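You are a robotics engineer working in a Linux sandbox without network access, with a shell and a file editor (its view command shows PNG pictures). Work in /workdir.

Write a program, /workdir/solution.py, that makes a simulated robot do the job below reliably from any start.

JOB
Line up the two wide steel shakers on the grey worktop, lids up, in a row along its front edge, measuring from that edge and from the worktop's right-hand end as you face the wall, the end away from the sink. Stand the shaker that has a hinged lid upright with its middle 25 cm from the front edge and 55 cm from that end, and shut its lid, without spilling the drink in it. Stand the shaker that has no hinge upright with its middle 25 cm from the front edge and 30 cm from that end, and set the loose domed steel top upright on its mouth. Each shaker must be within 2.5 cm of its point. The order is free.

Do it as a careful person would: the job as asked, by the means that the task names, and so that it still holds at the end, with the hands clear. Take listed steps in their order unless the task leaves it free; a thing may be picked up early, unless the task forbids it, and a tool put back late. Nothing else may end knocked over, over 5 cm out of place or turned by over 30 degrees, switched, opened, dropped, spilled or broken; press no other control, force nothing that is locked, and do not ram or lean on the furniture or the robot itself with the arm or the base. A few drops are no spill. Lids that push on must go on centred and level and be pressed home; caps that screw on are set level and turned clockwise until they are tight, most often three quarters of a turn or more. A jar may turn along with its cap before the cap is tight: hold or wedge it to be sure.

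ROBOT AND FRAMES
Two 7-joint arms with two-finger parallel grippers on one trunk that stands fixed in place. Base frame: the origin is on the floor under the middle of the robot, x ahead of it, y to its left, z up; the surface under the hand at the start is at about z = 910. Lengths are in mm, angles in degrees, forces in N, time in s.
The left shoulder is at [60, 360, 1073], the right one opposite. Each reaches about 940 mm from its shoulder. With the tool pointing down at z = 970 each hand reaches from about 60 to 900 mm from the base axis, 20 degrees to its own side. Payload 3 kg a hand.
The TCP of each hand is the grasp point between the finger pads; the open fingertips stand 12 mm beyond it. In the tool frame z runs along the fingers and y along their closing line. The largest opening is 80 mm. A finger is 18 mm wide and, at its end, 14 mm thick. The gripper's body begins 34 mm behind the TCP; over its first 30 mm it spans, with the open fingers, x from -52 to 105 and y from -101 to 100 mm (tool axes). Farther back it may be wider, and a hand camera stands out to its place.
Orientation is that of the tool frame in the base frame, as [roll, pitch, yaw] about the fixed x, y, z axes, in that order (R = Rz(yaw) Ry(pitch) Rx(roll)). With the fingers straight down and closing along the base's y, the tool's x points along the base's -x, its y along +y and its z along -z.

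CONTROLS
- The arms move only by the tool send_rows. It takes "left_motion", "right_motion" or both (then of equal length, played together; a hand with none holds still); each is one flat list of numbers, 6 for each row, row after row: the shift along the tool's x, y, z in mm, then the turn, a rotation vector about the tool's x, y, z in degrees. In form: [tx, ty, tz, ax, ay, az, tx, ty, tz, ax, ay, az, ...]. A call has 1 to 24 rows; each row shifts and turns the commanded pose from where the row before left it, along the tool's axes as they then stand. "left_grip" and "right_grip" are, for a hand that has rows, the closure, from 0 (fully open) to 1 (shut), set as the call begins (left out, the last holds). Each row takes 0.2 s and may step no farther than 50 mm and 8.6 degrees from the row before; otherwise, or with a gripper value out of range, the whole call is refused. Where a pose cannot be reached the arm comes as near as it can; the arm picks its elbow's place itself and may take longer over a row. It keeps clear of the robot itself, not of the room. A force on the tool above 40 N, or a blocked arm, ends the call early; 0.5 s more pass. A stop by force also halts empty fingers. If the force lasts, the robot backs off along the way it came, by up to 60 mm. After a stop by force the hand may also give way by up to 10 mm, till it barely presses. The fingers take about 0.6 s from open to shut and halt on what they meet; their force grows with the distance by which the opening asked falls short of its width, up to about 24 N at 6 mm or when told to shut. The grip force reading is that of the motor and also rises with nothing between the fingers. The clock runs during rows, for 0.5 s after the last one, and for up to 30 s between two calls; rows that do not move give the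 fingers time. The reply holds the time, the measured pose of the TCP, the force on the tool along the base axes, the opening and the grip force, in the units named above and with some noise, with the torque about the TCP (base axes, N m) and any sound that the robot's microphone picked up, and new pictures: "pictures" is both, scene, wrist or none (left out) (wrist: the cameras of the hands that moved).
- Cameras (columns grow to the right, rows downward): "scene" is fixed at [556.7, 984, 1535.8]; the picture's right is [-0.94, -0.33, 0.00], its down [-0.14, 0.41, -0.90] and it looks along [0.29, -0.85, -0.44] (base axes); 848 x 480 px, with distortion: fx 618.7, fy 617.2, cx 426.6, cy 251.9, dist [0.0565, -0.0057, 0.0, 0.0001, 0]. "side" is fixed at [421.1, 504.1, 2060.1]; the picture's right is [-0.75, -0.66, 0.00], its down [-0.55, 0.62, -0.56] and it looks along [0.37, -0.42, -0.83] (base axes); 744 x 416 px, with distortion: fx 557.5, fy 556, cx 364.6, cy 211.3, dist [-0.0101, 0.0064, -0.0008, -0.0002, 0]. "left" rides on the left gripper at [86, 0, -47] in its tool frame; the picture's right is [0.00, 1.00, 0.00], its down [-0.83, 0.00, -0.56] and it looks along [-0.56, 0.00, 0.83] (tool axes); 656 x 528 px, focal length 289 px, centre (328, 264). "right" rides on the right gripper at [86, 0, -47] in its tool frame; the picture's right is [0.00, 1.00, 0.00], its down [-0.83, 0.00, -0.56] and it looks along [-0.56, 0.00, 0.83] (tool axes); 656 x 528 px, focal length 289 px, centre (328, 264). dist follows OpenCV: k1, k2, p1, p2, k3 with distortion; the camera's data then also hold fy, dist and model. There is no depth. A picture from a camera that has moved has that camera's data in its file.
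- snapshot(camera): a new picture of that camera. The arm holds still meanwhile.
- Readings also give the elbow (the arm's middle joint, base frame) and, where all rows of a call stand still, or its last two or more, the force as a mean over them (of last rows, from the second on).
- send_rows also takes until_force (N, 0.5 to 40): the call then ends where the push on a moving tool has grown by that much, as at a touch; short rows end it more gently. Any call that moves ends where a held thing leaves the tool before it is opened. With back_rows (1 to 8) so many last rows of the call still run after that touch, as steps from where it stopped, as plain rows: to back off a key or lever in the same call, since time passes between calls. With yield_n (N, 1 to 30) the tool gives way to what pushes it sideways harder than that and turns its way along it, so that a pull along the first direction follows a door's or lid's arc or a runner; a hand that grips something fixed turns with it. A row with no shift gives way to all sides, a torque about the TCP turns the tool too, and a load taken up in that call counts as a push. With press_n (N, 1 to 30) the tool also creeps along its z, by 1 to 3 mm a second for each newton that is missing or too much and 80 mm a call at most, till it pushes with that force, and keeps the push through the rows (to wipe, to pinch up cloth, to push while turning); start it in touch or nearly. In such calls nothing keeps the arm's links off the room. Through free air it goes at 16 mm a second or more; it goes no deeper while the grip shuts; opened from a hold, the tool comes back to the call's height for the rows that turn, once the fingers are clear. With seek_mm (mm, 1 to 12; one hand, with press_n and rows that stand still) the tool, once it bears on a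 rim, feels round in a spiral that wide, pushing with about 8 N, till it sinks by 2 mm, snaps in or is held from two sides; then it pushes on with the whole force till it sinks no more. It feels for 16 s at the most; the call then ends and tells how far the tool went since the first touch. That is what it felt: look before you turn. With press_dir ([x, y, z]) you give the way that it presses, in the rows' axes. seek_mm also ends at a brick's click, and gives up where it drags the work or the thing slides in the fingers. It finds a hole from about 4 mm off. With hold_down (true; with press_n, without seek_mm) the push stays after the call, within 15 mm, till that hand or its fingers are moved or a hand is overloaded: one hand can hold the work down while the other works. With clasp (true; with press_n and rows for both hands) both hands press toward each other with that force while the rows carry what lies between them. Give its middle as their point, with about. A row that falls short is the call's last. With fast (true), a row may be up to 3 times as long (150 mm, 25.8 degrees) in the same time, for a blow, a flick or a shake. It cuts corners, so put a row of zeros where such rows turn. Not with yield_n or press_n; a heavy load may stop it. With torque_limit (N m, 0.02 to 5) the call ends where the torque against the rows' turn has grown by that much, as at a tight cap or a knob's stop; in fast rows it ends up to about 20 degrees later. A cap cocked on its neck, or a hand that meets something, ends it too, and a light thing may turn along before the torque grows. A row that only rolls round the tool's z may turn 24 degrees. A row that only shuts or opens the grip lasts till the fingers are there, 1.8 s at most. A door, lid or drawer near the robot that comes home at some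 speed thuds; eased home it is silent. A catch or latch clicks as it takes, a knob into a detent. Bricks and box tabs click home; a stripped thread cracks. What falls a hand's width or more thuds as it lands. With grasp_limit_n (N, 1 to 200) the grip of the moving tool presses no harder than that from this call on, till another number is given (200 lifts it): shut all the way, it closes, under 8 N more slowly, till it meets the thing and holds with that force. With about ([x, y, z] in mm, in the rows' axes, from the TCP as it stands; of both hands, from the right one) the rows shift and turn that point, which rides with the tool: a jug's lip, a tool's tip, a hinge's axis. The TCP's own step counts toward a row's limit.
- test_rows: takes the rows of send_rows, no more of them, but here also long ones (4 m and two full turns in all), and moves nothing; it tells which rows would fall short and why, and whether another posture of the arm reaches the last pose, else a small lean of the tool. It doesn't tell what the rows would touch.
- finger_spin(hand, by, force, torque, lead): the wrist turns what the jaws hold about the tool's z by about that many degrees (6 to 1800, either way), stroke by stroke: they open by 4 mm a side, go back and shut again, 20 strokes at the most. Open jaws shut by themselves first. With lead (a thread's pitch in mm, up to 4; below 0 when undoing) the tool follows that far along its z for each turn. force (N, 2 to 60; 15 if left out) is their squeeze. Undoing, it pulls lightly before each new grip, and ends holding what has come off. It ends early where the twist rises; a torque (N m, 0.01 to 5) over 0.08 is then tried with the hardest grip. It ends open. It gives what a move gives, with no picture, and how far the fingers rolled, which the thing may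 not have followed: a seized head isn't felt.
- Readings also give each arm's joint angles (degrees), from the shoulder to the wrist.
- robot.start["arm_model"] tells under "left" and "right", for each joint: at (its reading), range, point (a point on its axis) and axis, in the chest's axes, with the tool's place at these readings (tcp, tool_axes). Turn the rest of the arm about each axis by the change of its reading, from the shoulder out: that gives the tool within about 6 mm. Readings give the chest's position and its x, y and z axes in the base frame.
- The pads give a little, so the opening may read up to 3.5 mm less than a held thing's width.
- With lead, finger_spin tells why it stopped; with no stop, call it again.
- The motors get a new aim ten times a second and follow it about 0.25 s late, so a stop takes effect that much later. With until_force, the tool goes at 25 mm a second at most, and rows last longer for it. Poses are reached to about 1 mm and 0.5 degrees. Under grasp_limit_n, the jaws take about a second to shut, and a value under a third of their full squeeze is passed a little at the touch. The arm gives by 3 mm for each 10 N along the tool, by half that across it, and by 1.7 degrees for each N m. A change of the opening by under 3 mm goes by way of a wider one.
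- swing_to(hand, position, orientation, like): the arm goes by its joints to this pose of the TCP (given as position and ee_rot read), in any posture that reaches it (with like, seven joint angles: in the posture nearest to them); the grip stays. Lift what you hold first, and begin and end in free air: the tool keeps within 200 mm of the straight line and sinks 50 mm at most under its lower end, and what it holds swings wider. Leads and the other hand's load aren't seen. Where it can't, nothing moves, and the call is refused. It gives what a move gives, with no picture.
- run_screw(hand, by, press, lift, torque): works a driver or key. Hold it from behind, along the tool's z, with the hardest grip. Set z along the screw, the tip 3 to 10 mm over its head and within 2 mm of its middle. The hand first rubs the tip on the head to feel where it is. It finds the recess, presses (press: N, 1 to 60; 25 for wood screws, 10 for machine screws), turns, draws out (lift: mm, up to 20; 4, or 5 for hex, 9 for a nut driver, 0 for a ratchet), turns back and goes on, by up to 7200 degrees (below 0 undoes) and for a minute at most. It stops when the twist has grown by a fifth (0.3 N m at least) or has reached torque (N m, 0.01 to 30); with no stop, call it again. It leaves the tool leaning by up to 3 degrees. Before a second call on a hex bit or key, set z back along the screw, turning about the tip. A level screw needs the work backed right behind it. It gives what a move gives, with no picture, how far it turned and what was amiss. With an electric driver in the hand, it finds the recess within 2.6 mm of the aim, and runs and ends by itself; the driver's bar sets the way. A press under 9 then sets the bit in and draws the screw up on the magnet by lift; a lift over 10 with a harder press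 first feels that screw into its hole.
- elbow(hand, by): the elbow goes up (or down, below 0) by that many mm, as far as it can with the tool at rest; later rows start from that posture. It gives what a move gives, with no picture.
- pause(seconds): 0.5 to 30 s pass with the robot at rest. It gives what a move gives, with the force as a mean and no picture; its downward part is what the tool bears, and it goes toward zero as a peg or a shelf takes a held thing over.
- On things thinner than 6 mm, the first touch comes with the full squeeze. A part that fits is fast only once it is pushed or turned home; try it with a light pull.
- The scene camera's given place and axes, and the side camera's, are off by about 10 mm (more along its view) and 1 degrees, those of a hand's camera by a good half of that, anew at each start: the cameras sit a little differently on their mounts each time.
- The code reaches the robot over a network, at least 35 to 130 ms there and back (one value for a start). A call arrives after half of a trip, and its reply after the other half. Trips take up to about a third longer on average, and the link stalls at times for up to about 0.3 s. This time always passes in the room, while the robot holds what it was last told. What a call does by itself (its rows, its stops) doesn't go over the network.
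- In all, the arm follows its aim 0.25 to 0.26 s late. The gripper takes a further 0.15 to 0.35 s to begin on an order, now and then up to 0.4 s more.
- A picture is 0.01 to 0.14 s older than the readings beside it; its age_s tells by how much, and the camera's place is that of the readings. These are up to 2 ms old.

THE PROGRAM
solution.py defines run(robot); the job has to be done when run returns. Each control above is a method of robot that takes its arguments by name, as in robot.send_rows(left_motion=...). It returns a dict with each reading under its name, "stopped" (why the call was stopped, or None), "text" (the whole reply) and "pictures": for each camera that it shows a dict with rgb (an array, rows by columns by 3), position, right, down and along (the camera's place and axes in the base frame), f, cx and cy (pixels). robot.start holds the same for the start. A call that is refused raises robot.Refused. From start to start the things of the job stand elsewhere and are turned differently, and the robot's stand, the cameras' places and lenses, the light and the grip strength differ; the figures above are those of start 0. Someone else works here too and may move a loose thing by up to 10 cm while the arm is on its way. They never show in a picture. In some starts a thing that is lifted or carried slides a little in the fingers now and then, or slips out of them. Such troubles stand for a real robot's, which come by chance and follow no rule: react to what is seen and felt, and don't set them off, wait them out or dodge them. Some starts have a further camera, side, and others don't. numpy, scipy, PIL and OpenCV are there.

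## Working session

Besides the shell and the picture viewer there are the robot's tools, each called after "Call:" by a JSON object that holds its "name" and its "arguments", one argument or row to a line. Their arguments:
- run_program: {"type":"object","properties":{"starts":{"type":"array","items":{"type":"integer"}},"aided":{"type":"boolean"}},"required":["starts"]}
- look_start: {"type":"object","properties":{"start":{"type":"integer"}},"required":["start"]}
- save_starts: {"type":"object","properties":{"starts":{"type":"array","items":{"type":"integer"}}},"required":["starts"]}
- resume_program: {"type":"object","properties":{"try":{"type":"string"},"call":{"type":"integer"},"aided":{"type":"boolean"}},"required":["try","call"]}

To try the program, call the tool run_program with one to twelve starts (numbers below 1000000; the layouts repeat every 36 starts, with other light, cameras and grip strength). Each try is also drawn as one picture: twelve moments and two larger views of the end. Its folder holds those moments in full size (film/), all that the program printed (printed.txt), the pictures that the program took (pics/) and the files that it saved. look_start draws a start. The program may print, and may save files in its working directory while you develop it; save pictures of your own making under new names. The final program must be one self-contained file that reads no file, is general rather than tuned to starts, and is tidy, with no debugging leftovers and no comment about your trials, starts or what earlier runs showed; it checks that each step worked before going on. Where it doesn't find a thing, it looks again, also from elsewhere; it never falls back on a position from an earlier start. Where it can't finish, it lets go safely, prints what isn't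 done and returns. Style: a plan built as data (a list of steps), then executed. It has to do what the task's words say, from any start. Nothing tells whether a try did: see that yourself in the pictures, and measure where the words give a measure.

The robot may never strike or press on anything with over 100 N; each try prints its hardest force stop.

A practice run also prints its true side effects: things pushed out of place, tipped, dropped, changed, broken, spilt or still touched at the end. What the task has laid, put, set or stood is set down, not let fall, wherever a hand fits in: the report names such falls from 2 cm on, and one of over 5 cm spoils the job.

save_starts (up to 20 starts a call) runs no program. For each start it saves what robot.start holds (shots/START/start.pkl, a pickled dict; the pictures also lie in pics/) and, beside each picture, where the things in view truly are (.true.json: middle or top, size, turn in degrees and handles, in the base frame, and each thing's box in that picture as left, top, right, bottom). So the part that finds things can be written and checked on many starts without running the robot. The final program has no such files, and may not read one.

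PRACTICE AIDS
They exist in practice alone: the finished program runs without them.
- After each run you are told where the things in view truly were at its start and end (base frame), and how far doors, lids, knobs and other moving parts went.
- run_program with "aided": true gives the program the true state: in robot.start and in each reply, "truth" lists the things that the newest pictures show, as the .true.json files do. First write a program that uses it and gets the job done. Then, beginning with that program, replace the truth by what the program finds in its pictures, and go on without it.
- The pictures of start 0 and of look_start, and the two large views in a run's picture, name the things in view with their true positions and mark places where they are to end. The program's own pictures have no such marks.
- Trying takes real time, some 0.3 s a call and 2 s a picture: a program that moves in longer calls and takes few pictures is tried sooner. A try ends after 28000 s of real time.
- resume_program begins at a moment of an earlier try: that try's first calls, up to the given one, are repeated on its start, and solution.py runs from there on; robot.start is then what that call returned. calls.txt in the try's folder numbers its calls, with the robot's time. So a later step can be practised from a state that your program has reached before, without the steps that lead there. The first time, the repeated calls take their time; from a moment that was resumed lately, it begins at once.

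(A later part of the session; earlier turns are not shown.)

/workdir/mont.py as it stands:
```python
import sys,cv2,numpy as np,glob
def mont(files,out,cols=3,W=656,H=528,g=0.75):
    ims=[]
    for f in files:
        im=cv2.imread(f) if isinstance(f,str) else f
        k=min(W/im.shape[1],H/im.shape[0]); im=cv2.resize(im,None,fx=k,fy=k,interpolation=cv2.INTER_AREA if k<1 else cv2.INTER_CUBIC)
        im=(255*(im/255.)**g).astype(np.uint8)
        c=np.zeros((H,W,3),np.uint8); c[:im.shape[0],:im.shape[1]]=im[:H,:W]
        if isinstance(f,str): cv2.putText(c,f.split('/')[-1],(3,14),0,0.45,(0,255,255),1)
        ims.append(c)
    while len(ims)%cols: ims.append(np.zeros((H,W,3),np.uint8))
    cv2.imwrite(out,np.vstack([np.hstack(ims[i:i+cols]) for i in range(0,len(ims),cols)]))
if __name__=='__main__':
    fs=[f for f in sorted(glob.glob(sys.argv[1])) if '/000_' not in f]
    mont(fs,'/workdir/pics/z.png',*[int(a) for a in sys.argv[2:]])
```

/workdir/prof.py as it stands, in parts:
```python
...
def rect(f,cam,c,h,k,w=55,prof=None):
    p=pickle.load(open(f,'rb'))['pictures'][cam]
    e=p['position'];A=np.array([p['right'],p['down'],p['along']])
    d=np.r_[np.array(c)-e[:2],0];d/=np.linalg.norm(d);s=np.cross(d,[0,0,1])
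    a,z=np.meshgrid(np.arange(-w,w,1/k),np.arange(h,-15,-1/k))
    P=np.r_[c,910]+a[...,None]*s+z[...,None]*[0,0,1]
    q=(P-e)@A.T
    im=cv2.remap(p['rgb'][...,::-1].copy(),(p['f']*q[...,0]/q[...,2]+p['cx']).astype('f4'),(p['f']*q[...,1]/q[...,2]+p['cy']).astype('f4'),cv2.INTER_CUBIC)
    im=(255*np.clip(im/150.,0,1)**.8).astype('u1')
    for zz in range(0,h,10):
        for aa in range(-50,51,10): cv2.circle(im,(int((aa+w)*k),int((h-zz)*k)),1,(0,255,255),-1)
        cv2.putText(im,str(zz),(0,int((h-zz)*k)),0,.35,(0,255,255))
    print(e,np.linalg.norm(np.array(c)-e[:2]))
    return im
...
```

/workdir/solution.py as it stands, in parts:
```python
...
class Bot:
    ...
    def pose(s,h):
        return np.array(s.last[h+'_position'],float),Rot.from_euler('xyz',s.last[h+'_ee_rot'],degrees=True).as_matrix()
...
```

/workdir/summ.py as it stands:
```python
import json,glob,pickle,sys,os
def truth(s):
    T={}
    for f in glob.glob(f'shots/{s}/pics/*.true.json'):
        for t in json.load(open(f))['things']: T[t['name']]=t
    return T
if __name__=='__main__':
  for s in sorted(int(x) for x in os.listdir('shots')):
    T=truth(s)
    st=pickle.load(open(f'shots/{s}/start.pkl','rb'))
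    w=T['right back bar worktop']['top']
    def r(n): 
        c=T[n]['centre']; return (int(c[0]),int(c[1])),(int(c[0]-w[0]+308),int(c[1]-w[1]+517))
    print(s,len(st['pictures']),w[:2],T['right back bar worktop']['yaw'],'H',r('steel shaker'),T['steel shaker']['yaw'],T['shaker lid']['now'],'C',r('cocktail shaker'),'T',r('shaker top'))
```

View /workdir/pics/z.png

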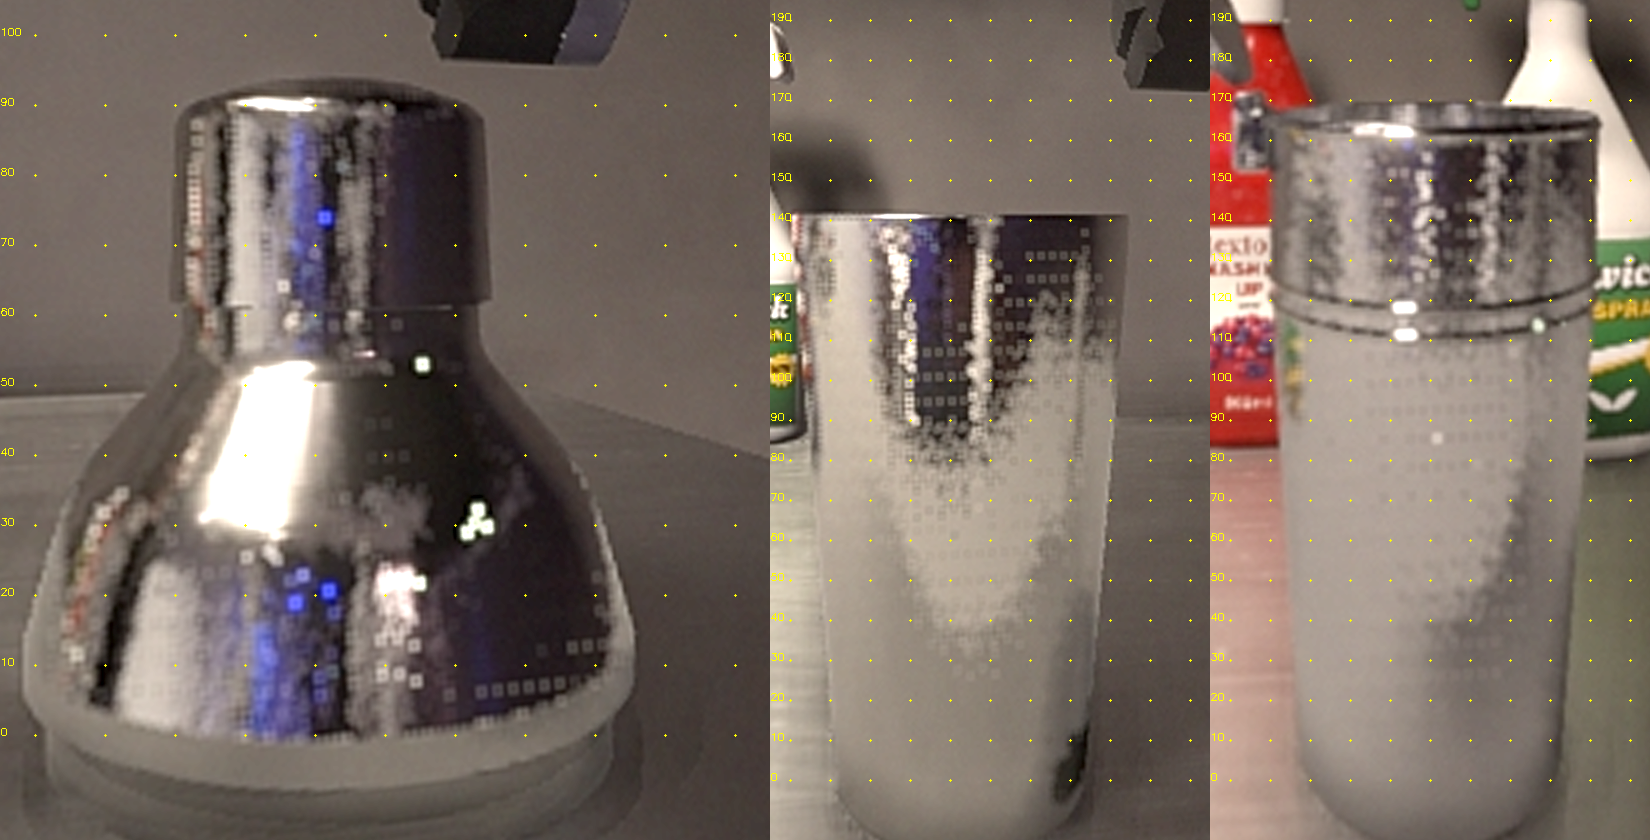

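```bash
cd /workdir; df -h . | tail -1; mkdir -p src; cat > src/00_head.py <<'E'
"""Line up two steel shakers on the worktop, shut the hinged lid and set the loose top on.

The shakers are wider than the jaws, so each is pinched by its rim. Things are found by matching
the outlines of their known shapes in the pictures of the hand cameras.
Lengths are in mm, angles in degrees and forces in N, all in the robot's base frame.
"""
import itertools
from collections import namedtuple

import cv2
import numpy as np
from scipy import ndimage
from scipy.spatial.transform import Rotation

WORKTOP_Z = 910.0
UP = np.array([0.0, 0.0, 1.0])


# ---------------------------------------------------------------------------- geometry

def turn(axis, degrees):
    return Rotation.from_rotvec(np.radians(degrees) * np.asarray(axis, float)).as_matrix()


def level(degrees):
    """The level unit vector with this bearing."""
    return np.array([np.cos(np.radians(degrees)), np.sin(np.radians(degrees)), 0.0])


def bearing(vector):
    return np.degrees(np.arctan2(vector[1], vector[0]))


def wrap(degrees):
    return (degrees + 180.0) % 360.0 - 180.0


def at_height(point, z):
    return np.array([point[0], point[1], z])


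def gap(a, b):
    """The level distance between points."""
    return np.linalg.norm(np.asarray(a)[..., :2] - np.asarray(b)[..., :2], axis=-1)


def rings(*profile):
    """Points on the circles (radius, height) of a turned part."""
    angle = np.linspace(0, 2 * np.pi, 72, endpoint=False)
    return np.vstack([np.c_[r * np.cos(angle), r * np.sin(angle), np.full(72, float(z))]
                      for r, z in profile])


def block(xs, ys, zs):
    return np.array(list(itertools.product(xs, ys, zs)), float)


# ---------------------------------------------------------------------------- the things

# A shape is a list of convex parts, each a cloud of points about the middle of the thing's foot.
Shape = namedtuple("Shape", "name height radius parts")
PLAIN = Shape("plain shaker", 142.0, 42.0,
              [rings((41.2, 142)), rings((30, 0), (31.5, 3), (41.2, 142))])
HINGED = Shape("hinged shaker", 165.0, 43.0,
               [rings((41.2, 165)), rings((31, 0), (32.5, 4), (41, 118), (41.2, 165))])
TOP = Shape("domed top", 93.0, 43.0,
            [rings((22.7, 62), (22, 87), (19.5, 90), (10, 92.5)),
             rings((39.3, 0), (42.3, 10), (42.3, 15), (41.3, 21), (38, 30), (33, 40), (21.5, 54))])
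HINGE_OUT, HINGE_HEIGHT = 48.0, 168.0


def lid_parts(hinge_bearing, opening):
    """The lid's disc and tab about the foot of its shaker."""
    disc = rings((43, -1), (43, 3)) - [HINGE_OUT, 0, 0]
    tab = block((-90, -106), (-10, 10), (0, 3))
    return [(part @ turn([0, 1, 0], opening).T + [HINGE_OUT, 0, HINGE_HEIGHT]) @ turn(UP, hinge_bearing).T
            for part in (disc, tab)]


def posed(parts, foot, axes=np.eye(3)):
    return [part @ axes.T + foot for part in parts]

E
cat > src/10_vision.py <<'E'

# ---------------------------------------------------------------------------- seeing

class View:
    """A hand camera's picture with its edges."""

    def __init__(self, picture, tcp, tool, opening):
        self.eye = np.array(picture["position"], float)
        self.axes = np.array([picture[key] for key in ("right", "down", "along")], float)
        self.focal = float(picture["f"])
        self.centre = np.array([picture["cx"], picture["cy"]], float)
        rgb = np.asarray(picture["rgb"], np.float32)
        self.colour = np.log(cv2.GaussianBlur(rgb, (0, 0), 0.8) + 12)
        grey = self.colour.mean(axis=2)
        gx, gy = (cv2.Scharr(grey, cv2.CV_32F, *order) / 32 for order in ((1, 0), (0, 1)))
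        self.slope = np.dstack([gx, gy])
        xx, yy, xy = (cv2.GaussianBlur(a * b, (0, 0), 1.2) for a, b in ((gx, gx), (gy, gy), (gx, gy)))
        self.noise = float(np.sqrt(np.median(xx + yy)))
        strength = xx + yy + (3 * self.noise) ** 2
        self.grain = np.dstack([(xx - yy) / strength, 2 * xy / strength])
        self.clear = np.zeros(grey.shape, np.uint8)
        self.clear[3:-3, 3:-3] = 1
        for side in (-1, 1):
            tip = block((-13, 13), side * (opening / 2 + np.array([-4, 18])), (-10, 16))
            root = block((-15, 15), side * (opening / 2 + np.array([0, 32])), (-36,))
            self.hide(posed([np.vstack([tip, root])], tcp, tool))

    def project(self, points):
        local = (points - self.eye) @ self.axes.T
        return self.focal * local[..., :2] / np.maximum(local[..., 2:], 5.0) + self.centre

    def hide(self, parts):
        """Leave out what lies behind these parts."""
        for part in parts:
            cv2.fillConvexPoly(self.clear, cv2.convexHull(self.project(part).astype(np.int32)), 0)

    def pixels(self, uv):
        """Rows and columns of picture points, and which of them are in clear sight."""
        rows = np.clip(np.rint(uv[..., 1]), 0, self.clear.shape[0] - 1).astype(int)
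        columns = np.clip(np.rint(uv[..., 0]), 0, self.clear.shape[1] - 1).astype(int)
        return rows, columns, self.clear[rows, columns]

    def outline(self, parts, count=48):
        """Points on the unhidden outlines of the parts, and their normals in the picture."""
        points, normals, nearer = [], [], []
        for part in sorted(parts, key=lambda cloud: np.linalg.norm(cloud.mean(axis=0) - self.eye)):
            uv = self.project(part)
            loop = cv2.convexHull(uv.astype(np.float32), returnPoints=False).ravel()
            loop = np.r_[loop, loop[0]]
            sides = np.diff(uv[loop], axis=0)
            lengths = np.linalg.norm(sides, axis=1) + 1e-9
            outward = np.c_[sides[:, 1], -sides[:, 0]] / lengths[:, None]
            run = np.r_[0, np.cumsum(lengths)]
            samples = count if len(part) > 8 else count // 3
            spots = (np.arange(samples) + 0.5) * run[-1] / samples
            i = np.searchsorted(run, spots) - 1
            share = ((spots - run[i]) / lengths[i])[:, None]
            found = (1 - share) * part[loop[i]] + share * part[loop[i + 1]]
            shown = np.ones(samples, bool)
            for cover, reach in nearer:
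                shown &= (self.project(found) @ cover.T - reach).max(axis=1) > 2.0
            points.append(found[shown])
            normals.append(outward[i][shown])
            nearer.append((outward, (outward * uv[loop[:-1]]).sum(axis=1)))
        return np.vstack(points), np.vstack(normals)

    def agreement(self, points, normals):
        """How well the picture's edges run along an outline, and the share of it in sight."""
        rows, columns, clear = self.pixels(self.project(points))
        double = np.c_[normals[:, 0] ** 2 - normals[:, 1] ** 2, 2 * normals[:, 0] * normals[:, 1]]
        along = (self.grain[rows, columns] * double).sum(axis=-1)
        return (along * clear).mean(axis=-1), clear.mean(axis=-1)

    def match(self, parts):
        score, seen = self.agreement(*self.outline(parts))
        return score / max(seen, 0.5)

    def sweep(self, parts, xs, ys, cell=10):
        """The agreement and the share in sight for parts shifted to each place of a level grid."""
        score, seen = np.zeros((2, len(xs), len(ys)))
        for i, j in itertools.product(range(0, len(xs), cell), range(0, len(ys), cell)):
            x, y = np.meshgrid(xs[i:i + cell], ys[j:j + cell], indexing="ij")
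            shifts = np.dstack([x, y, np.zeros_like(x)])
            middle = shifts.mean(axis=(0, 1))
            points, normals = self.outline(posed(parts, middle))
            score[i:i + cell, j:j + cell], seen[i:i + cell, j:j + cell] = self.agreement(
                points + (shifts - middle)[:, :, None], normals)
        return score, seen

    def edge_offsets(self, points, normals, reach):
        """How far along each normal the nearest good edge lies, in pixels, and its weight."""
        steps = np.arange(-reach - 2, reach + 2.01, 0.25)
        uv = self.project(points)
        line = (uv[:, None] + steps[:, None] * normals[:, None]).astype(np.float32)
        slope = cv2.remap(self.slope, line[..., 0], line[..., 1], cv2.INTER_LINEAR)
        across = np.abs((slope * normals[:, None]).sum(axis=-1))
        across = ndimage.gaussian_filter1d(across, 3.5, axis=1)
        peak = (across >= np.roll(across, 1, 1)) & (across >= np.roll(across, -1, 1)) & (np.abs(steps) <= reach)
        quality = peak * across / (across + 3 * self.noise)
        best = (quality * np.exp(-0.5 * (steps / reach) ** 2)).argmax(axis=1)
        return steps[best], quality[np.arange(len(best)), best] * self.pixels(uv)[2]

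    def fit(self, parts, foot, axes=np.eye(3), shifts=np.eye(3)[:2], pivots=()):
        """Refine a thing's pose by shifts along, and turns about, the given directions."""
        foot = np.array(foot, float)
        for reach in (5.0, 4.0, 3.0, 2.0, 2.0):
            points, normals = self.outline(posed(parts, foot, axes), 120)
            offsets, trust = self.edge_offsets(points, normals, reach)
            moves = list(shifts) + [np.radians(np.cross(pivot, points - foot)) for pivot in pivots]
            uv = self.project(points)
            effect = np.stack([((self.project(points + move) - uv) * normals).sum(axis=1) for move in moves], 1)
            change = np.zeros(len(moves))
            for _ in range(5):
                weight = trust / (1 + ((offsets - effect @ change) / (reach / 3)) ** 2)
                change = np.linalg.solve(effect.T @ (effect * weight[:, None]) + 0.02 * np.eye(len(moves)),
                                         effect.T @ (offsets * weight))
            foot += change[:len(shifts)] @ shifts
            for pivot, angle in zip(pivots, change[len(shifts):]):
                axes = turn(pivot, angle) @ axes
        return foot, axes

    def find(self, shape, near, reach):
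        """The foot of an upright thing within reach of a place, and how well it matches."""
        step = max(1.0, 3.0 * (self.eye[2] - near[2] - shape.height) / self.focal)
        xs, ys = (np.arange(c - reach, c + reach + step, step) for c in near[:2])
        score, seen = self.sweep(posed(shape.parts, near[2] * UP), xs, ys, 14)
        i, j = np.unravel_index((score / np.maximum(seen, 0.5)).argmax(), score.shape)
        foot, _ = self.fit(shape.parts, [xs[i], ys[j], near[2]])
        return foot, self.match(posed(shape.parts, foot))


def find_in_all(views, parts, xs, ys):
    """For each place of a grid, how well all views together show the parts there."""
    total, sight = 0.0, 0.0
    for view in views:
        score, seen = view.sweep(parts, xs, ys)
        total = total + ndimage.maximum_filter(score, 5)
        sight = sight + seen
    return total / (sight + 0.5)

E
cat > vt.py <<'E'
import pickle,glob,json,time,numpy as np,cv2,os
np.set_printoptions(precision=2,suppress=True,linewidth=200)
for f in sorted(glob.glob('/workdir/src/*.py')): exec(compile(open(f).read(),f,'exec'))
from summ import truth
CAM=np.array([[0,1,0],[-.8265,0,-.563],[-.563,0,.8265]])
def mkview(p,opening=80):
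    A=np.array([p['right'],p['down'],p['along']]); tool=A.T@CAM; tcp=np.array(p['position'])-tool@[86,0,-47]
    v=View(p,tcp,tool,opening); v.rgb=p['rgb']; return v
def loadpic(f):
    p=json.load(open(f[:-4]+'.json')); p['rgb']=cv2.imread(f)[...,::-1]; return p
def draw(v,partslist,k=1):
    im=(255*(v.rgb[...,::-1]/255.)**.75).astype('u1'); im[v.clear==0]//=2
    im=cv2.resize(im,None,fx=k,fy=k,interpolation=cv2.INTER_CUBIC)
    for parts in partslist:
        P,N=v.outline(parts)
        for u in v.project(P): cv2.circle(im,tuple(int(round(a)) for a in (u+.5)*k-.5),1,(0,255,0),-1)
    return im
NAMES={'cocktail shaker':PLAIN,'steel shaker':HINGED,'shaker top':TOP}
E
cat > t1.py <<'E'
from vt import *
xs=np.arange(560,1060,4.);ys=np.arange(-560,440,4.)
for s in range(0,40,3):
    st=pickle.load(open(f'shots/{s}/start.pkl','rb'));T=truth(s);t=time.time()
    V=[mkview(st['pictures'][h]) for h in('left','right')]
    o=''
    for n,sh in NAMES.items():
        m=find_in_all(V,posed(sh.parts,910*UP),xs,ys); m=ndimage.uniform_filter(m,3)
        i,j=np.unravel_index(m.argmax(),m.shape); c=np.array(T[n]['centre'][:2])
        far=np.hypot(xs[:,None]-c[0],ys[None]-c[1])>35
        o+=f' | {n[:8]} err {xs[i]-c[0]:4.0f} {ys[j]-c[1]:4.0f} true {m[~far].max():.2f} other {m[far].max():.2f}'
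    print(s,o,f'{time.time()-t:.1f}s',V[0].noise)
E
python3 t1.py
```

```text
/dev/vda        252G  1.8G   80G   3% /
0  | cocktail err    3   -4 true 0.59 other 0.24 | steel sh err    1   -2 true 0.45 other 0.40 | shaker t err   -7   -3 true 0.49 other 0.27 3.4s 0.009538519196212292
3  | cocktail err    3   -7 true 0.55 other 0.25 | steel sh err  -79 -278 true 0.28 other 0.31 | shaker t err   -3   -2 true 0.50 other 0.23 3.3s 0.011161703616380692
6  | cocktail err   -4   -9 true 0.61 other 0.25 | steel sh err    0  -11 true 0.45 other 0.30 | shaker t err   -8  -10 true 0.52 other 0.24 3.2s 0.010780548676848412
9  | cocktail err    7    4 true 0.59 other 0.26 | steel sh err    2   12 true 0.44 other 0.44 | shaker t err    4    5 true 0.52 other 0.27 3.1s 0.010316727682948112
12  | cocktail err    6    8 true 0.51 other 0.26 | steel sh err    1    6 true 0.29 other 0.29 | shaker t err    7    2 true 0.38 other 0.25 3.1s 0.010722566395998001
15  | cocktail err    8   -5 true 0.60 other 0.27 | steel sh err   12   -6 true 0.34 other 0.32 | shaker t err    1  -11 true 0.51 other 0.25 3.0s 0.009370014071464539
18  | cocktail err   -4   -4 true 0.55 other 0.27 | steel sh err   -7   -5 true 0.36 other 0.35 | shaker t err   -2   -3 true 0.47 other 0.25 3.2s 0.00936202798038721
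21  | cocktail err    2    1 true 0.62 other 0.25 | steel sh err    2    6 true 0.38 other 0.30 | shaker t err   -6    0 true 0.56 other 0.21 3.1s 0.010180562734603882
24  | cocktail err   -7    4 true 0.61 other 0.27 | steel sh err   -8    2 true 0.37 other 0.26 | shaker t err   -5    8 true 0.48 other 0.25 3.2s 0.010416494682431221
27  | cocktail err   -2   -2 true 0.55 other 0.23 | steel sh err -116 -274 true 0.34 other 0.41 | shaker t err   -1   -1 true 0.50 other 0.25 3.4s 0.00933508388698101
30  | cocktail err    1   -6 true 0.54 other 0.23 | steel sh err    2    3 true 0.33 other 0.31 | shaker t err    2  -11 true 0.54 other 0.28 3.3s 0.009428130462765694
33  | cocktail err    6   -3 true 0.53 other 0.29 | steel sh err -107 -272 true 0.26 other 0.46 | shaker t err    0   -1 true 0.38 other 0.32 3.3s 0.010148406960070133
36  | cocktail err    7    0 true 0.63 other 0.30 | steel sh err -163 -266 true 0.41 other 0.52 | shaker t err    9   -7 true 0.53 other 0.24 3.1s 0.010848909616470337
39  | cocktail err    3   -7 true 0.53 other 0.24 | steel sh err -111 -274 true 0.38 other 0.40 | shaker t err   -7  -14 true 0.54 other 0.24 3.2s 0.010373647324740887
```

```bash
cd /workdir; cat >> src/10_vision.py <<'E'

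def find_lid(view, foot):
    """The bearing of the hinge, how far the lid stands open, and how well that matches."""
    def match(pose):
        parts = lid_parts(*pose) + HINGED.parts[:1]
        return view.match(posed(parts, foot))

    rough = sorted(itertools.product(range(-180, 180, 5), (0, 30, 55, 75, 90, 100, 108, 114, 120)), key=match)
    near = [(hinge + a, np.clip(opening + b, 0, 120)) for hinge, opening in rough[-3:]
            for a in (-3, -1.5, 0, 1.5, 3) for b in (-9, -6, -3, 0, 3, 6, 9)]
    best = max(near, key=match)
    return best[0], best[1], match(best)


def find_corner(views):
    """The worktop's front right corner, the bearing from its front edge inward, and the clarity."""
    pitch = 2.0
    depth, width = np.arange(380, 1000, pitch), np.arange(-800, 300, pitch)
    best = (None, None, 0.0)
    for heading in np.arange(-8, 8.1, 0.5):
        grid = depth[:, None, None] * level(heading) + width[:, None] * level(heading + 90) + WORKTOP_Z * UP
        steps, sight = np.zeros((2, 2, len(depth), len(width)), np.float32)
        for view in views:
            uv = view.project(grid).astype(np.float32)
            flat = cv2.remap(view.colour, uv[..., 0], uv[..., 1], cv2.INTER_LINEAR)
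            clear = ndimage.minimum_filter(view.pixels(uv)[2], 9)
            for axis in (0, 1):
                kernel = np.array([[1, 1, 1, 0, -1, -1, -1]], np.float32) / 3
                change = cv2.filter2D(flat, -1, kernel if axis else kernel.T)
                tint = change[..., 0] - change[..., 2]
                size = np.hypot(change.mean(axis=2), 2 * tint)
                steps[axis] += clear * size / (size + 0.2)
                sight[axis] += clear
        legs = []
        for axis, count in ((0, 201), (1, 121)):
            leg, seen = (ndimage.uniform_filter1d(a[axis], count, 1 - axis, mode="constant", origin=-(count // 2))
                         for a in (steps, sight))
            legs.append(leg / np.maximum(seen, 0.8))
        score = np.sqrt(np.maximum(legs[0] * legs[1], 0))
        i, j = np.unravel_index(score.argmax(), score.shape)
        if score[i, j] > best[2]:
            best = (grid[i, j], heading, float(score[i, j]))
    return best

E
cat > src/20_arm.py <<'E'

# ---------------------------------------------------------------------------- the arms

TRAVEL_Z = WORKTOP_Z + 310.0
LOOK_TILT = 34.0
CAMERA = np.array([86.0, 0.0, -47.0])
STILL = np.zeros(6)


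def tool_axes(heading, tilt=LOOK_TILT, lean=0.0):
    """Fingers down, tilted toward the heading, with the camera on the far side; lean tips them left."""
    return turn(UP, heading) @ turn([1, 0, 0], lean) @ turn([0, 1, 0], -tilt) @ np.diag([1.0, -1.0, -1.0])


def hand_points(opening):
    """Points all over the fingers, the gripper's body, its camera and the wrist, in tool axes."""
    finger = opening / 2 + np.array([0.0, 16.0])
    return np.vstack([block((-9, 9), np.r_[finger, -finger], (12, -10, -30)),
                      block((-17, 0, 17), np.linspace(-102, 102, 15), (-34,)),
                      block((-28, 28), np.linspace(-102, 102, 15), (-52, -75, -100)),
                      block((40, 64, 86, 108), (-22, 0, 22), (-32, -55, -78)),
                      rings((48, -115), (48, -150), (60, -190))[::6]])


class Arm:
    """One arm with its hand and camera."""

    def __init__(self, robot, hand):
        self.robot, self.hand = robot, hand
        self.reading = robot.start
        model = robot.start["arm_model"][hand]
        self.shoulder = np.add(robot.start["chest position"], model["point"][1])
        self.outward = 1 if hand == "left" else -1

    @property
    def position(self):
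        return np.array(self.reading[self.hand + "_position"], float)

    @property
    def axes(self):
        return Rotation.from_euler("xyz", self.reading[self.hand + "_ee_rot"], degrees=True).as_matrix()

    @property
    def opening(self):
        return float(self.reading[self.hand + "_gripper_width"])

    def wrist(self, position, axes):
        """Where the wrist's middle lies for a tool pose."""
        flange = position - 207 * axes[:, 2]
        away = flange - self.shoulder
        away -= (away @ axes[:, 2]) * axes[:, 2]
        return flange - 88 * away / np.linalg.norm(away)

    def spare_reach(self, position, axes):
        return 716 - np.linalg.norm(self.wrist(position, axes) - self.shoulder)

    def rows(self, start, goal, step, smooth=False):
        """Rows along the straight line from one pose to another."""
        shift = goal[0] - start[0]
        spin = Rotation.from_matrix(start[1].T @ goal[1]).as_rotvec()
        needed = max(np.linalg.norm(shift) / step, np.degrees(np.linalg.norm(spin)) / min(8.0, step / 3), 1)
        shares = np.linspace(0, 1, int(np.ceil(needed * (np.pi / 2 if smooth else 1))) + 1)
        if smooth:
            shares = (1 - np.cos(np.pi * shares)) / 2
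        return [np.r_[(start[1] @ Rotation.from_rotvec(a * spin).as_matrix()).T @ shift, np.degrees(spin)] * (b - a)
                for a, b in zip(shares, shares[1:])]

    def route(self, poses, step, smooth=False):
        poses = [(self.position, self.axes)] + list(poses)
        return [row for start, goal in zip(poses, poses[1:]) for row in self.rows(start, goal, step, smooth)]

    def send(self, rows, opening=None, **options):
        """Play the rows. True if nothing stopped them."""
        if opening is not None:
            options[self.hand + "_grip"] = 1 - opening / 80
        for i in range(0, len(rows), 24):
            motion = {self.hand + "_motion": np.ravel(rows[i:i + 24]).tolist()}
            self.reading = self.robot.send_rows(**motion, **options)
            if self.reading["stopped"]:
                return False
        return True

    def move(self, *poses, step=40.0, smooth=False, **options):
        """Go through the poses. True if the tool arrived."""
        return (self.send(self.route(poses, step, smooth) + [STILL], **options)
                and np.linalg.norm(self.position - poses[-1][0]) < 8)

    def shift(self, by, step=15.0, **options):
        """Go straight on by so much without turning. True if nothing stopped the tool."""
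        return self.send(self.route([(self.position + by, self.axes)], step), **options)

    def set_opening(self, opening):
        self.send([STILL] * 5, opening=opening)

    def can_follow(self, *poses):
        rows = self.route(poses, 1000.0)
        count = 0
        return "fall short" not in self.robot.test_rows(**{self.hand + "_motion": np.ravel(rows).tolist()})["text"]

    def view(self):
        picture = self.robot.snapshot(camera=self.hand)["pictures"][self.hand]
        return View(picture, self.position, self.axes, self.opening)

    def face_camera_out(self):
        """Roll the hand until its camera is on the far side, the way that the last joint allows."""
        roll = np.degrees(np.arctan2(self.axes[0, 1], self.axes[0, 0]))
        if abs(roll) > 90:
            roll = self.outward * ((self.outward * roll) % 360)
            self.send([np.r_[0, 0, 0, 0, 0, roll / 12]] * 12, opening=80)

    def rise(self):
        """Back out of the things, first upward, then toward the shoulder as far as the reach asks."""
        if self.position[2] < TRAVEL_Z - 10:
            self.move((self.within_reach(at_height(self.position, TRAVEL_Z), self.axes), self.axes))

    def within_reach(self, position, axes):
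        """The place nearest to this one, back along the hand's heading, that the tool can reach."""
        back = -level(bearing(axes[:, 0]))
        for _ in range(40):
            if self.spare_reach(position, axes) > 12:
                break
            position = position + 8 * back
        return position

    def look_down(self, place, z=TRAVEL_Z, heading=0.0, opening=80):
        """A view from over a place."""
        axes = tool_axes(heading)
        self.rise()
        self.move((self.within_reach(at_height(place - axes @ CAMERA, z), axes), axes), opening=opening)
        return self.view()

    def park(self):
        self.rise()
        place = np.array([560.0, self.shoulder[1] + 40 * self.outward, TRAVEL_Z + 50])
        if np.linalg.norm(self.position - place) > 10:
            self.move((place, tool_axes(0)))

E
sed -i '/^        count = 0$/d' src/20_arm.py
cat > dev/e7.py <<'E'
import pickle
def run(robot):
    A={h:Arm(robot,h) for h in('left','right')}
    log=[]
    snap=robot.snapshot
    class R:
        def __getattr__(s,n): return getattr(robot,n)
        def snapshot(s,camera):
            r=snap(camera=camera); p=dict(r['pictures'][camera]); p['rgb']=cv2.imencode('.png',p['rgb'])[1]
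            a=A[camera]; log.append(dict(tag=tag[0],pic=p,truth=r['truth'],tcp=a.position,axes=a.axes,opening=a.opening,hand=camera)); return r
    tag=['survey']
    for a in A.values(): a.robot=R(); a.face_camera_out()
    r,l=A['right'],A['left']
    l.park()
    r.look_down(np.array([680.,-380,0]),z=1270); r.look_down(np.array([740.,-120,0]),z=1270); r.park()
    l.look_down(np.array([780.,120,0]),z=1270); l.look_down(np.array([800.,320,0]),z=1270)
    def pos(n):
        for e in log[::-1]:
            for t in e['truth']:
                if t['name']==n: return np.array(t['centre'])
    tag[0]='H'; l.look_down(pos('steel shaker'))
    c=pos('steel shaker'); l.move((l.within_reach(np.array([c[0]-30,c[1]-45,1220]),tool_axes(0)),tool_axes(0)),(np.array([c[0],c[1]-42,1110]),tool_axes(0,41,4)),opening=36); l.view(); l.park()
    tag[0]='C'; r.look_down(pos('cocktail shaker'),z=1180)
    c=pos('cocktail shaker'); r.move((np.array([c[0],c[1]-40,1085]),tool_axes(0,27,4)),opening=36); r.view()
    tag[0]='T'; r.look_down(pos('shaker top'),z=1120)
    c=pos('shaker top'); r.move((np.array([c[0],c[1],1040]),tool_axes(30,27))); r.view()
    pickle.dump(log,open('log.pkl','wb'))
E
cat src/00* src/10* src/20* dev/e7.py > solution.py
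```

```text
(no output)
```

Call:
{"name": "run_program", "arguments": {
  "starts": [2,12,16,19,5,8],
  "aided": true
}}

```text
start 2: the program ran to its end; ended at 44 s after 27 calls; force stops 0; side effects: none; picture: runs/010_start2/film.png
truly, at the start (base frame, mm): steel shaker middle [901.0, 149.0, 993.0], turned -12.0 degrees; right back bar worktop top [888.0, -33.0, 910.0], turned -90.0 degrees; shaker lid middle [915.0, 218.0, 1122.0], turned to 115.2 degrees (shut 0.0, open 120.0); cocktail shaker middle [802.0, -112.0, 981.0], turned 173.0 degrees; shaker top middle [849.0, -397.0, 956.0], turned 92.0 degrees
truly, at the end (base frame, mm): steel shaker middle [901.0, 149.0, 993.0], turned -12.0 degrees; right back bar worktop top [888.0, -33.0, 910.0], turned -90.0 degrees; shaker lid middle [915.0, 218.0, 1122.0], turned to 115.2 degrees (shut 0.0, open 120.0); cocktail shaker middle [802.0, -112.0, 981.0], turned 173.0 degrees; shaker top middle [849.0, -397.0, 956.0], turned 92.0 degrees
truly, parts that move: shaker lid turns from 0 (shut) to 120 (open) degrees: 115.2 at the start, 115.2 to 115.2 on the way, 115.2 at the end; spray bottle trigger turns from 0 (shut) to 20 (open) degrees: -0 at the start, -0 to -0 on the way, -0 at the end

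start 12: the program ran to its end; ended at 40 s after 27 calls; force stops 0; side effects: none; picture: runs/010_start12/film.png
truly, at the start (base frame, mm): steel shaker middle [943.0, 250.0, 993.0], turned 0.0 degrees; right back bar worktop top [888.0, 67.0, 910.0], turned -90.0 degrees; shaker lid middle [943.0, 321.0, 1122.0], turned to 115.2 degrees (shut 0.0, open 120.0); cocktail shaker middle [830.0, -32.0, 981.0], turned -30.0 degrees; shaker top middle [885.0, -310.0, 956.0], turned -41.0 degrees
truly, at the end (base frame, mm): steel shaker middle [943.0, 250.0, 993.0], turned 0.0 degrees; right back bar worktop top [888.0, 67.0, 910.0], turned -90.0 degrees; shaker lid middle [943.0, 321.0, 1122.0], turned to 115.2 degrees (shut 0.0, open 120.0); cocktail shaker middle [830.0, -32.0, 981.0], turned -30.0 degrees; shaker top middle [885.0, -310.0, 956.0], turned -41.0 degrees
truly, parts that move: shaker lid turns from 0 (shut) to 120 (open) degrees: 115.2 at the start, 115.2 to 115.2 on the way, 115.2 at the end; spray bottle trigger turns from 0 (shut) to 20 (open) degrees: -0 at the start, -0 to -0 on the way, -0 at the end

start 16: the program ran to its end; ended at 41 s after 27 calls; force stops 0; side effects: none; picture: runs/010_start16/film.png
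truly, at the start (base frame, mm): steel shaker middle [936.0, 256.0, 993.0], turned 16.0 degrees; right back bar worktop top [838.0, 67.0, 910.0], turned -90.0 degrees; shaker lid middle [916.0, 324.0, 1122.0], turned to 115.2 degrees (shut 0.0, open 120.0); cocktail shaker middle [770.0, -20.0, 981.0], turned 0.0 degrees; shaker top middle [797.0, -261.0, 956.0], turned -148.0 degrees
truly, at the end (base frame, mm): steel shaker middle [936.0, 256.0, 993.0], turned 16.0 degrees; right back bar worktop top [838.0, 67.0, 910.0], turned -90.0 degrees; shaker lid middle [916.0, 324.0, 1122.0], turned to 115.2 degrees (shut 0.0, open 120.0); cocktail shaker middle [770.0, -20.0, 981.0], turned 0.0 degrees; shaker top middle [797.0, -261.0, 956.0], turned -148.0 degrees
truly, parts that move: shaker lid turns from 0 (shut) to 120 (open) degrees: 115.2 at the start, 115.2 to 115.2 on the way, 115.2 at the end; spray bottle trigger turns from 0 (shut) to 20 (open) degrees: -0 at the start, -0 to -0 on the way, -0 at the end

start 19: the program ran to its end; ended at 40 s after 27 calls; force stops 0; side effects: none; picture: runs/010_start19/film.png
truly, at the start (base frame, mm): steel shaker middle [938.0, 150.0, 993.0], turned 0.0 degrees; right back bar worktop top [888.0, -33.0, 910.0], turned -90.0 degrees; shaker lid middle [938.0, 221.0, 1122.0], turned to 115.2 degrees (shut 0.0, open 120.0); cocktail shaker middle [839.0, -133.0, 981.0], turned -32.0 degrees; shaker top middle [835.0, -382.0, 956.0], turned -174.0 degrees
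truly, at the end (base frame, mm): steel shaker middle [938.0, 150.0, 993.0], turned 0.0 degrees; right back bar worktop top [888.0, -33.0, 910.0], turned -90.0 degrees; shaker lid middle [938.0, 221.0, 1122.0], turned to 115.2 degrees (shut 0.0, open 120.0); cocktail shaker middle [839.0, -133.0, 981.0], turned -32.0 degrees; shaker top middle [835.0, -382.0, 956.0], turned -174.0 degrees
truly, parts that move: shaker lid turns from 0 (shut) to 120 (open) degrees: 115.2 at the start, 115.2 to 115.2 on the way, 115.2 at the end; spray bottle trigger turns from 0 (shut) to 20 (open) degrees: -0 at the start, -0 to -0 on the way, -0 at the end

start 5: the program ran to its end; ended at 40 s after 27 calls; force stops 0; side effects: none; picture: runs/010_start5/film.png
truly, at the start (base frame, mm): steel shaker middle [880.0, 269.0, 993.0], turned 0.0 degrees; right back bar worktop top [888.0, 67.0, 910.0], turned -90.0 degrees; shaker lid middle [880.0, 340.0, 1122.0], turned to 115.2 degrees (shut 0.0, open 120.0); cocktail shaker middle [808.0, -18.0, 981.0], turned -59.0 degrees; shaker top middle [804.0, -280.0, 956.0], turned 99.0 degrees
truly, at the end (base frame, mm): steel shaker middle [880.0, 269.0, 993.0], turned 0.0 degrees; right back bar worktop top [888.0, 67.0, 910.0], turned -90.0 degrees; shaker lid middle [880.0, 340.0, 1122.0], turned to 115.2 degrees (shut 0.0, open 120.0); cocktail shaker middle [766.0, 58.0, 981.0], turned -65.0 degrees; shaker top middle [804.0, -280.0, 956.0], turned 99.0 degrees
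truly, parts that move: shaker lid turns from 0 (shut) to 120 (open) degrees: 115.2 at the start, 115.2 to 115.2 on the way, 115.2 at the end; spray bottle trigger turns from 0 (shut) to 20 (open) degrees: -0 at the start, -0 to -0 on the way, -0 at the end

start 8: the program ran to its end; ended at 40 s after 27 calls; force stops 0; side effects: none; picture: runs/010_start8/film.png
truly, at the start (base frame, mm): steel shaker middle [811.0, 200.0, 993.0], turned 0.0 degrees; right back bar worktop top [838.0, 17.0, 910.0], turned -90.0 degrees; shaker lid middle [811.0, 271.0, 1122.0], turned to 115.2 degrees (shut 0.0, open 120.0); cocktail shaker middle [715.0, -88.0, 981.0], turned 92.0 degrees; shaker top middle [762.0, -309.0, 956.0], turned 180.0 degrees
truly, at the end (base frame, mm): steel shaker middle [811.0, 200.0, 993.0], turned 0.0 degrees; right back bar worktop top [838.0, 17.0, 910.0], turned -90.0 degrees; shaker lid middle [811.0, 271.0, 1122.0], turned to 115.2 degrees (shut 0.0, open 120.0); cocktail shaker middle [715.0, -88.0, 981.0], turned 92.0 degrees; shaker top middle [762.0, -309.0, 956.0], turned 180.0 degrees
truly, parts that move: shaker lid turns from 0 (shut) to 120 (open) degrees: 115.2 at the start, 115.2 to 115.2 on the way, 115.2 at the end; spray bottle trigger turns from 0 (shut) to 20 (open) degrees: -0 at the start, -0 to -0 on the way, -0 at the end
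```

```bash
cd /workdir; cat >> vt.py <<'E'
def loadlog(d):
    L=pickle.load(open(d+'/log.pkl','rb'))
    for e in L:
        e['pic']['rgb']=cv2.imdecode(e['pic']['rgb'],1); e['T']={t['name']:t for t in e.get('truth',[])}
    return L
def view_of(e):
    v=View(e['pic'],e['tcp'],e['axes'],e['opening']); v.rgb=e['pic']['rgb']; return v
E
cat > t2.py <<'E'
from vt import *
from mont import mont
import sys
ims=[]
for d in sorted(glob.glob('runs/010_*')):
    s=int(d.split('start')[1]);T=truth(s%36);L=loadlog(d);V=[view_of(e) for e in L]
    w=np.array(T['right back bar worktop']['top'])+[-308,-517,0]
    t=time.time();c,h,q=find_corner(V[:2]); print(d,'corner err',c-w,h,round(q,2),f'{time.time()-t:.1f}s')
    xs=np.arange(w[0]+40,w[0]+520,4.);ys=np.arange(w[1]+40,w[1]+950,4.);o='';t=time.time()
    for n,sh in NAMES.items():
        m=find_in_all(V[:4],posed(sh.parts,910*UP),xs,ys); m=ndimage.uniform_filter(m,3)
        i,j=np.unravel_index(m.argmax(),m.shape); c=np.array(T[n]['centre'][:2])
        far=np.hypot(xs[:,None]-c[0],ys[None]-c[1])>35
        o+=f' | {n[:8]} err {xs[i]-c[0]:4.0f} {ys[j]-c[1]:4.0f} true {m[~far].max():.2f} other {m[far].max():.2f}'
    print(o,f'{time.time()-t:.1f}s')
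    for e,v in zip(L[4:],V[4:]):
        n={'H':'steel shaker','C':'cocktail shaker','T':'shaker top'}[e['tag']];c=np.r_[e['T'][n]['centre'][:2],910]
        t=time.time();f,q=v.find(NAMES[n],c+[11,7,0],120 if e['opening']>70 else 40);t=time.time()-t
        f3,_=v.fit(NAMES[n].parts,f,shifts=np.eye(3))
        o=f'   {e["tag"]} cam {v.eye-c} true {c[:2]} err {(f-c)[:2]} q {q:.2f} 3d {f3-c} {t:.1f}s'
        P=[posed(NAMES[n].parts,f)]
        if e['tag']=='H':
            l=find_lid(v,f); o+=f' lid {l[0]-90-e["T"][n]["yaw"]:.1f} {l[1]} {l[2]:.2f}'; P=[posed(lid_parts(*l[:2])+HINGED.parts,f)]
        print(o)
        if s==19: ims.append(draw(v,P))
    if s==19: ims+=[draw(v,[]) for v in V[:2]]
mont(ims,'pics/z.png',4,500,400,1)
E
python3 t2.py
```

```text
runs/010_start12 corner err [-6.  2.  0.] 0.0 0.76 2.1s
 | cocktail err   -2    2 true 0.65 other 0.40 | steel sh err   -7   -8 true 0.55 other 0.43 | shaker t err    3   -4 true 0.58 other 0.20 6.1s
   H cam [ -7.   -0.7 396.1] true [943. 250.] err [ 0.34 -5.43] q 0.78 3d [ 0.31 -5.37 -0.38] 0.2s lid 0.0 108 0.70
   H cam [ 34.  -48.9 292.2] true [943. 250.] err [ 3.4  -6.71] q 0.78 3d [ 3.69 -7.19 -1.89] 0.1s lid 3.0 69 0.64
   C cam [  1.3   0.1 357.9] true [830. -32.] err [-2.41 -0.2 ] q 0.77 3d [-2.6  -0.39  2.84] 0.2s
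   C cam [ 54.4 -45.6 256.3] true [830. -32.] err [-2.83  1.06] q 0.69 3d [-2.67  0.33  1.54] 0.1s
   T cam [  0.    0.8 297.1] true [ 885. -310.] err [-3.25 -1.61] q 0.69 3d [-3.07 -1.86 -1.73] 0.3s
   T cam [ 48.7  26.6 211.3] true [ 885. -310.] err [-0.67 -0.81] q 0.55 3d [-0.67 -0.16  1.35] 0.6s
runs/010_start16 corner err [0. 0. 0.] 0.0 0.76 2.5s
 | cocktail err    4    6 true 0.62 other 0.37 | steel sh err    2   10 true 0.52 other 0.36 | shaker t err   -3    3 true 0.61 other 0.22 6.1s
   H cam [  0.6   1.  397.2] true [936. 256.] err [2.57 8.82] q 0.78 3d [2.55 8.04 4.09] 0.1s lid 0.5 111 0.70
   H cam [ 32.  -48.1 292.5] true [936. 256.] err [5.33 8.1 ] q 0.62 3d [4.68 5.83 3.72] 0.1s lid 0.5 109 0.52
   C cam [ -0.3   1.6 356.9] true [770. -20.] err [ 1.46 -3.71] q 0.81 3d [ 1.38 -3.68  1.18] 0.1s
   C cam [ 53.4 -46.8 257. ] true [770. -20.] err [-0.26 -3.17] q 0.79 3d [-0.39 -2.26 -3.12] 0.1s
   T cam [  0.2   0.7 295.2] true [ 797. -261.] err [ 0.06 -2.41] q 0.70 3d [ 0.4  -3.73 -4.09] 0.2s
   T cam [ 46.   27.4 211.6] true [ 797. -261.] err [ 2.12 -1.49] q 0.69 3d [ 2.05 -1.58 -0.46] 0.6s
runs/010_start19 corner err [-5.19  1.    0.  ] 0.5 0.77 2.9s
 | cocktail err   -3    3 true 0.68 other 0.33 | steel sh err   -2    4 true 0.55 other 0.33 | shaker t err   -3    4 true 0.61 other 0.21 6.2s
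   H cam [-27.9   0.4 398.3] true [938. 150.] err [4.32 0.75] q 0.79 3d [ 4.44  0.81 -0.92] 0.1s lid 1.5 108 0.71
   H cam [ 16.1 -44.4 313.4] true [938. 150.] err [ 6.15 -3.1 ] q 0.86 3d [ 6.14 -3.1  -0.03] 0.0s lid 1.5 117 0.73
   C cam [ -1.7   0.2 358.9] true [ 839. -133.] err [-3.65 -1.23] q 0.82 3d [-3.67 -1.26  1.22] 0.1s
   C cam [ 54.3 -44.4 256.5] true [ 839. -133.] err [-3.6  -0.81] q 0.82 3d [-3.78 -0.54 -1.18] 0.1s
   T cam [ -0.1   2.4 299.1] true [ 835. -382.] err [-4.98 -0.58] q 0.69 3d [-4.84 -0.04  3.8 ] 0.2s
   T cam [ 46.   27.6 210.5] true [ 835. -382.] err [-2.06 -2.2 ] q 0.68 3d [-1.94 -2.06  0.65] 0.7s
runs/010_start2 corner err [0. 4. 0.] 0.0 0.73 2.3s
 | cocktail err   -6   -6 true 0.67 other 0.35 | steel sh err   -5   -3 true 0.52 other 0.39 | shaker t err   -5   -1 true 0.55 other 0.25 5.8s
   H cam [ -1.9   1.2 399.3] true [901. 149.] err [0.21 3.44] q 0.59 3d [-0.77  0.57 12.52] 0.1s lid 0.5 111 0.67
   H cam [ 33.2 -47.5 291.5] true [901. 149.] err [0.83 2.56] q 0.58 3d [ 0.84  2.65 -0.21] 0.1s lid 2.0 106 0.56
   C cam [  0.8  -0.7 358. ] true [ 802. -112.] err [-2.83 -2.78] q 0.81 3d [-2.14 -2.04 -5.07] 0.1s
   C cam [ 53.7 -45.9 256.4] true [ 802. -112.] err [-3.18 -1.45] q 0.54 3d [-4.67 -0.03 -8.75] 0.1s
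   T cam [ -0.6  -0.6 298.3] true [ 849. -397.] err [-2.16 -1.14] q 0.66 3d [-3.04 -2.69 -8.88] 0.2s
   T cam [ 46.   28.6 211.5] true [ 849. -397.] err [-0.23 -1.09] q 0.59 3d [-1.66 -2.26 -2.93] 0.6s
runs/010_start5 corner err [2.14 4.9  0.  ] -0.5 0.68 2.1s
 | cocktail err    4   -8 true 0.64 other 0.33 | steel sh err    4   -3 true 0.46 other 0.41 | shaker t err    4   -2 true 0.62 other 0.24 5.8s
   H cam [  3.3  -0.8 397.7] true [880. 269.] err [3.81 0.53] q 0.59 3d [ 2.46 -1.69 10.43] 0.1s lid 1.5 111 0.62
   H cam [ 31.7 -49.5 292.2] true [880. 269.] err [ 1.02 -6.56] q 0.57 3d [ 1.53 -6.59  0.4 ] 0.1s lid -41.5 21 0.60
   C cam [ -7.4   2.6 355.1] true [808. -18.] err [ 2.68 -5.57] q 0.52 3d [ 1.92 -3.97 -9.59] 0.1s
   C cam [  99.7 -123.   259.2] true [766.  58.] err [  6.12 -16.09] q 0.63 3d [ 3.31 -9.91 -6.43] 0.1s
   T cam [ -1.1  -0.4 299.3] true [ 804. -280.] err [ 1.11 -1.05] q 0.56 3d [ 1.44 -2.4  -7.81] 0.2s
   T cam [ 46.6  29.9 210.4] true [ 804. -280.] err [4.06 1.51] q 0.41 3d [ 3.42  0.93 -3.42] 0.6s
runs/010_start8 corner err [-3.59 -3.43  0.  ] 0.5 0.78 1.9s
 | cocktail err   -5    4 true 0.68 other 0.32 | steel sh err -101 -296 true 0.43 other 0.49 | shaker t err   -4   -3 true 0.61 other 0.28 5.9s
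   H cam [ -2.7  -0.4 399. ] true [811. 200.] err [-2.99  9.28] q 0.51 3d [-3.24  4.53 16.87] 0.1s lid 0.0 114 0.58
   H cam [ 33.1 -48.3 290.5] true [811. 200.] err [-6.88  2.33] q 0.54 3d [-6.63  2.28  1.66] 0.1s lid -60.0 21 0.64
   C cam [ -1.8   1.1 356. ] true [715. -88.] err [ 0.86 -1.79] q 0.74 3d [-0.61 -2.34  5.51] 0.1s
   C cam [ 54.4 -46.  256.9] true [715. -88.] err [-0.13 -0.78] q 0.60 3d [ 0.43 -3.38  6.28] 0.1s
   T cam [ -0.1  -0.3 296.8] true [ 762. -309.] err [-0.18 -3.39] q 0.72 3d [-0.15 -3.36 -0.81] 0.2s
   T cam [ 47.3  27.4 211.3] true [ 762. -309.] err [ 2.61 -2.67] q 0.47 3d [ 2.73 -2.77  2.1 ] 0.6s
```

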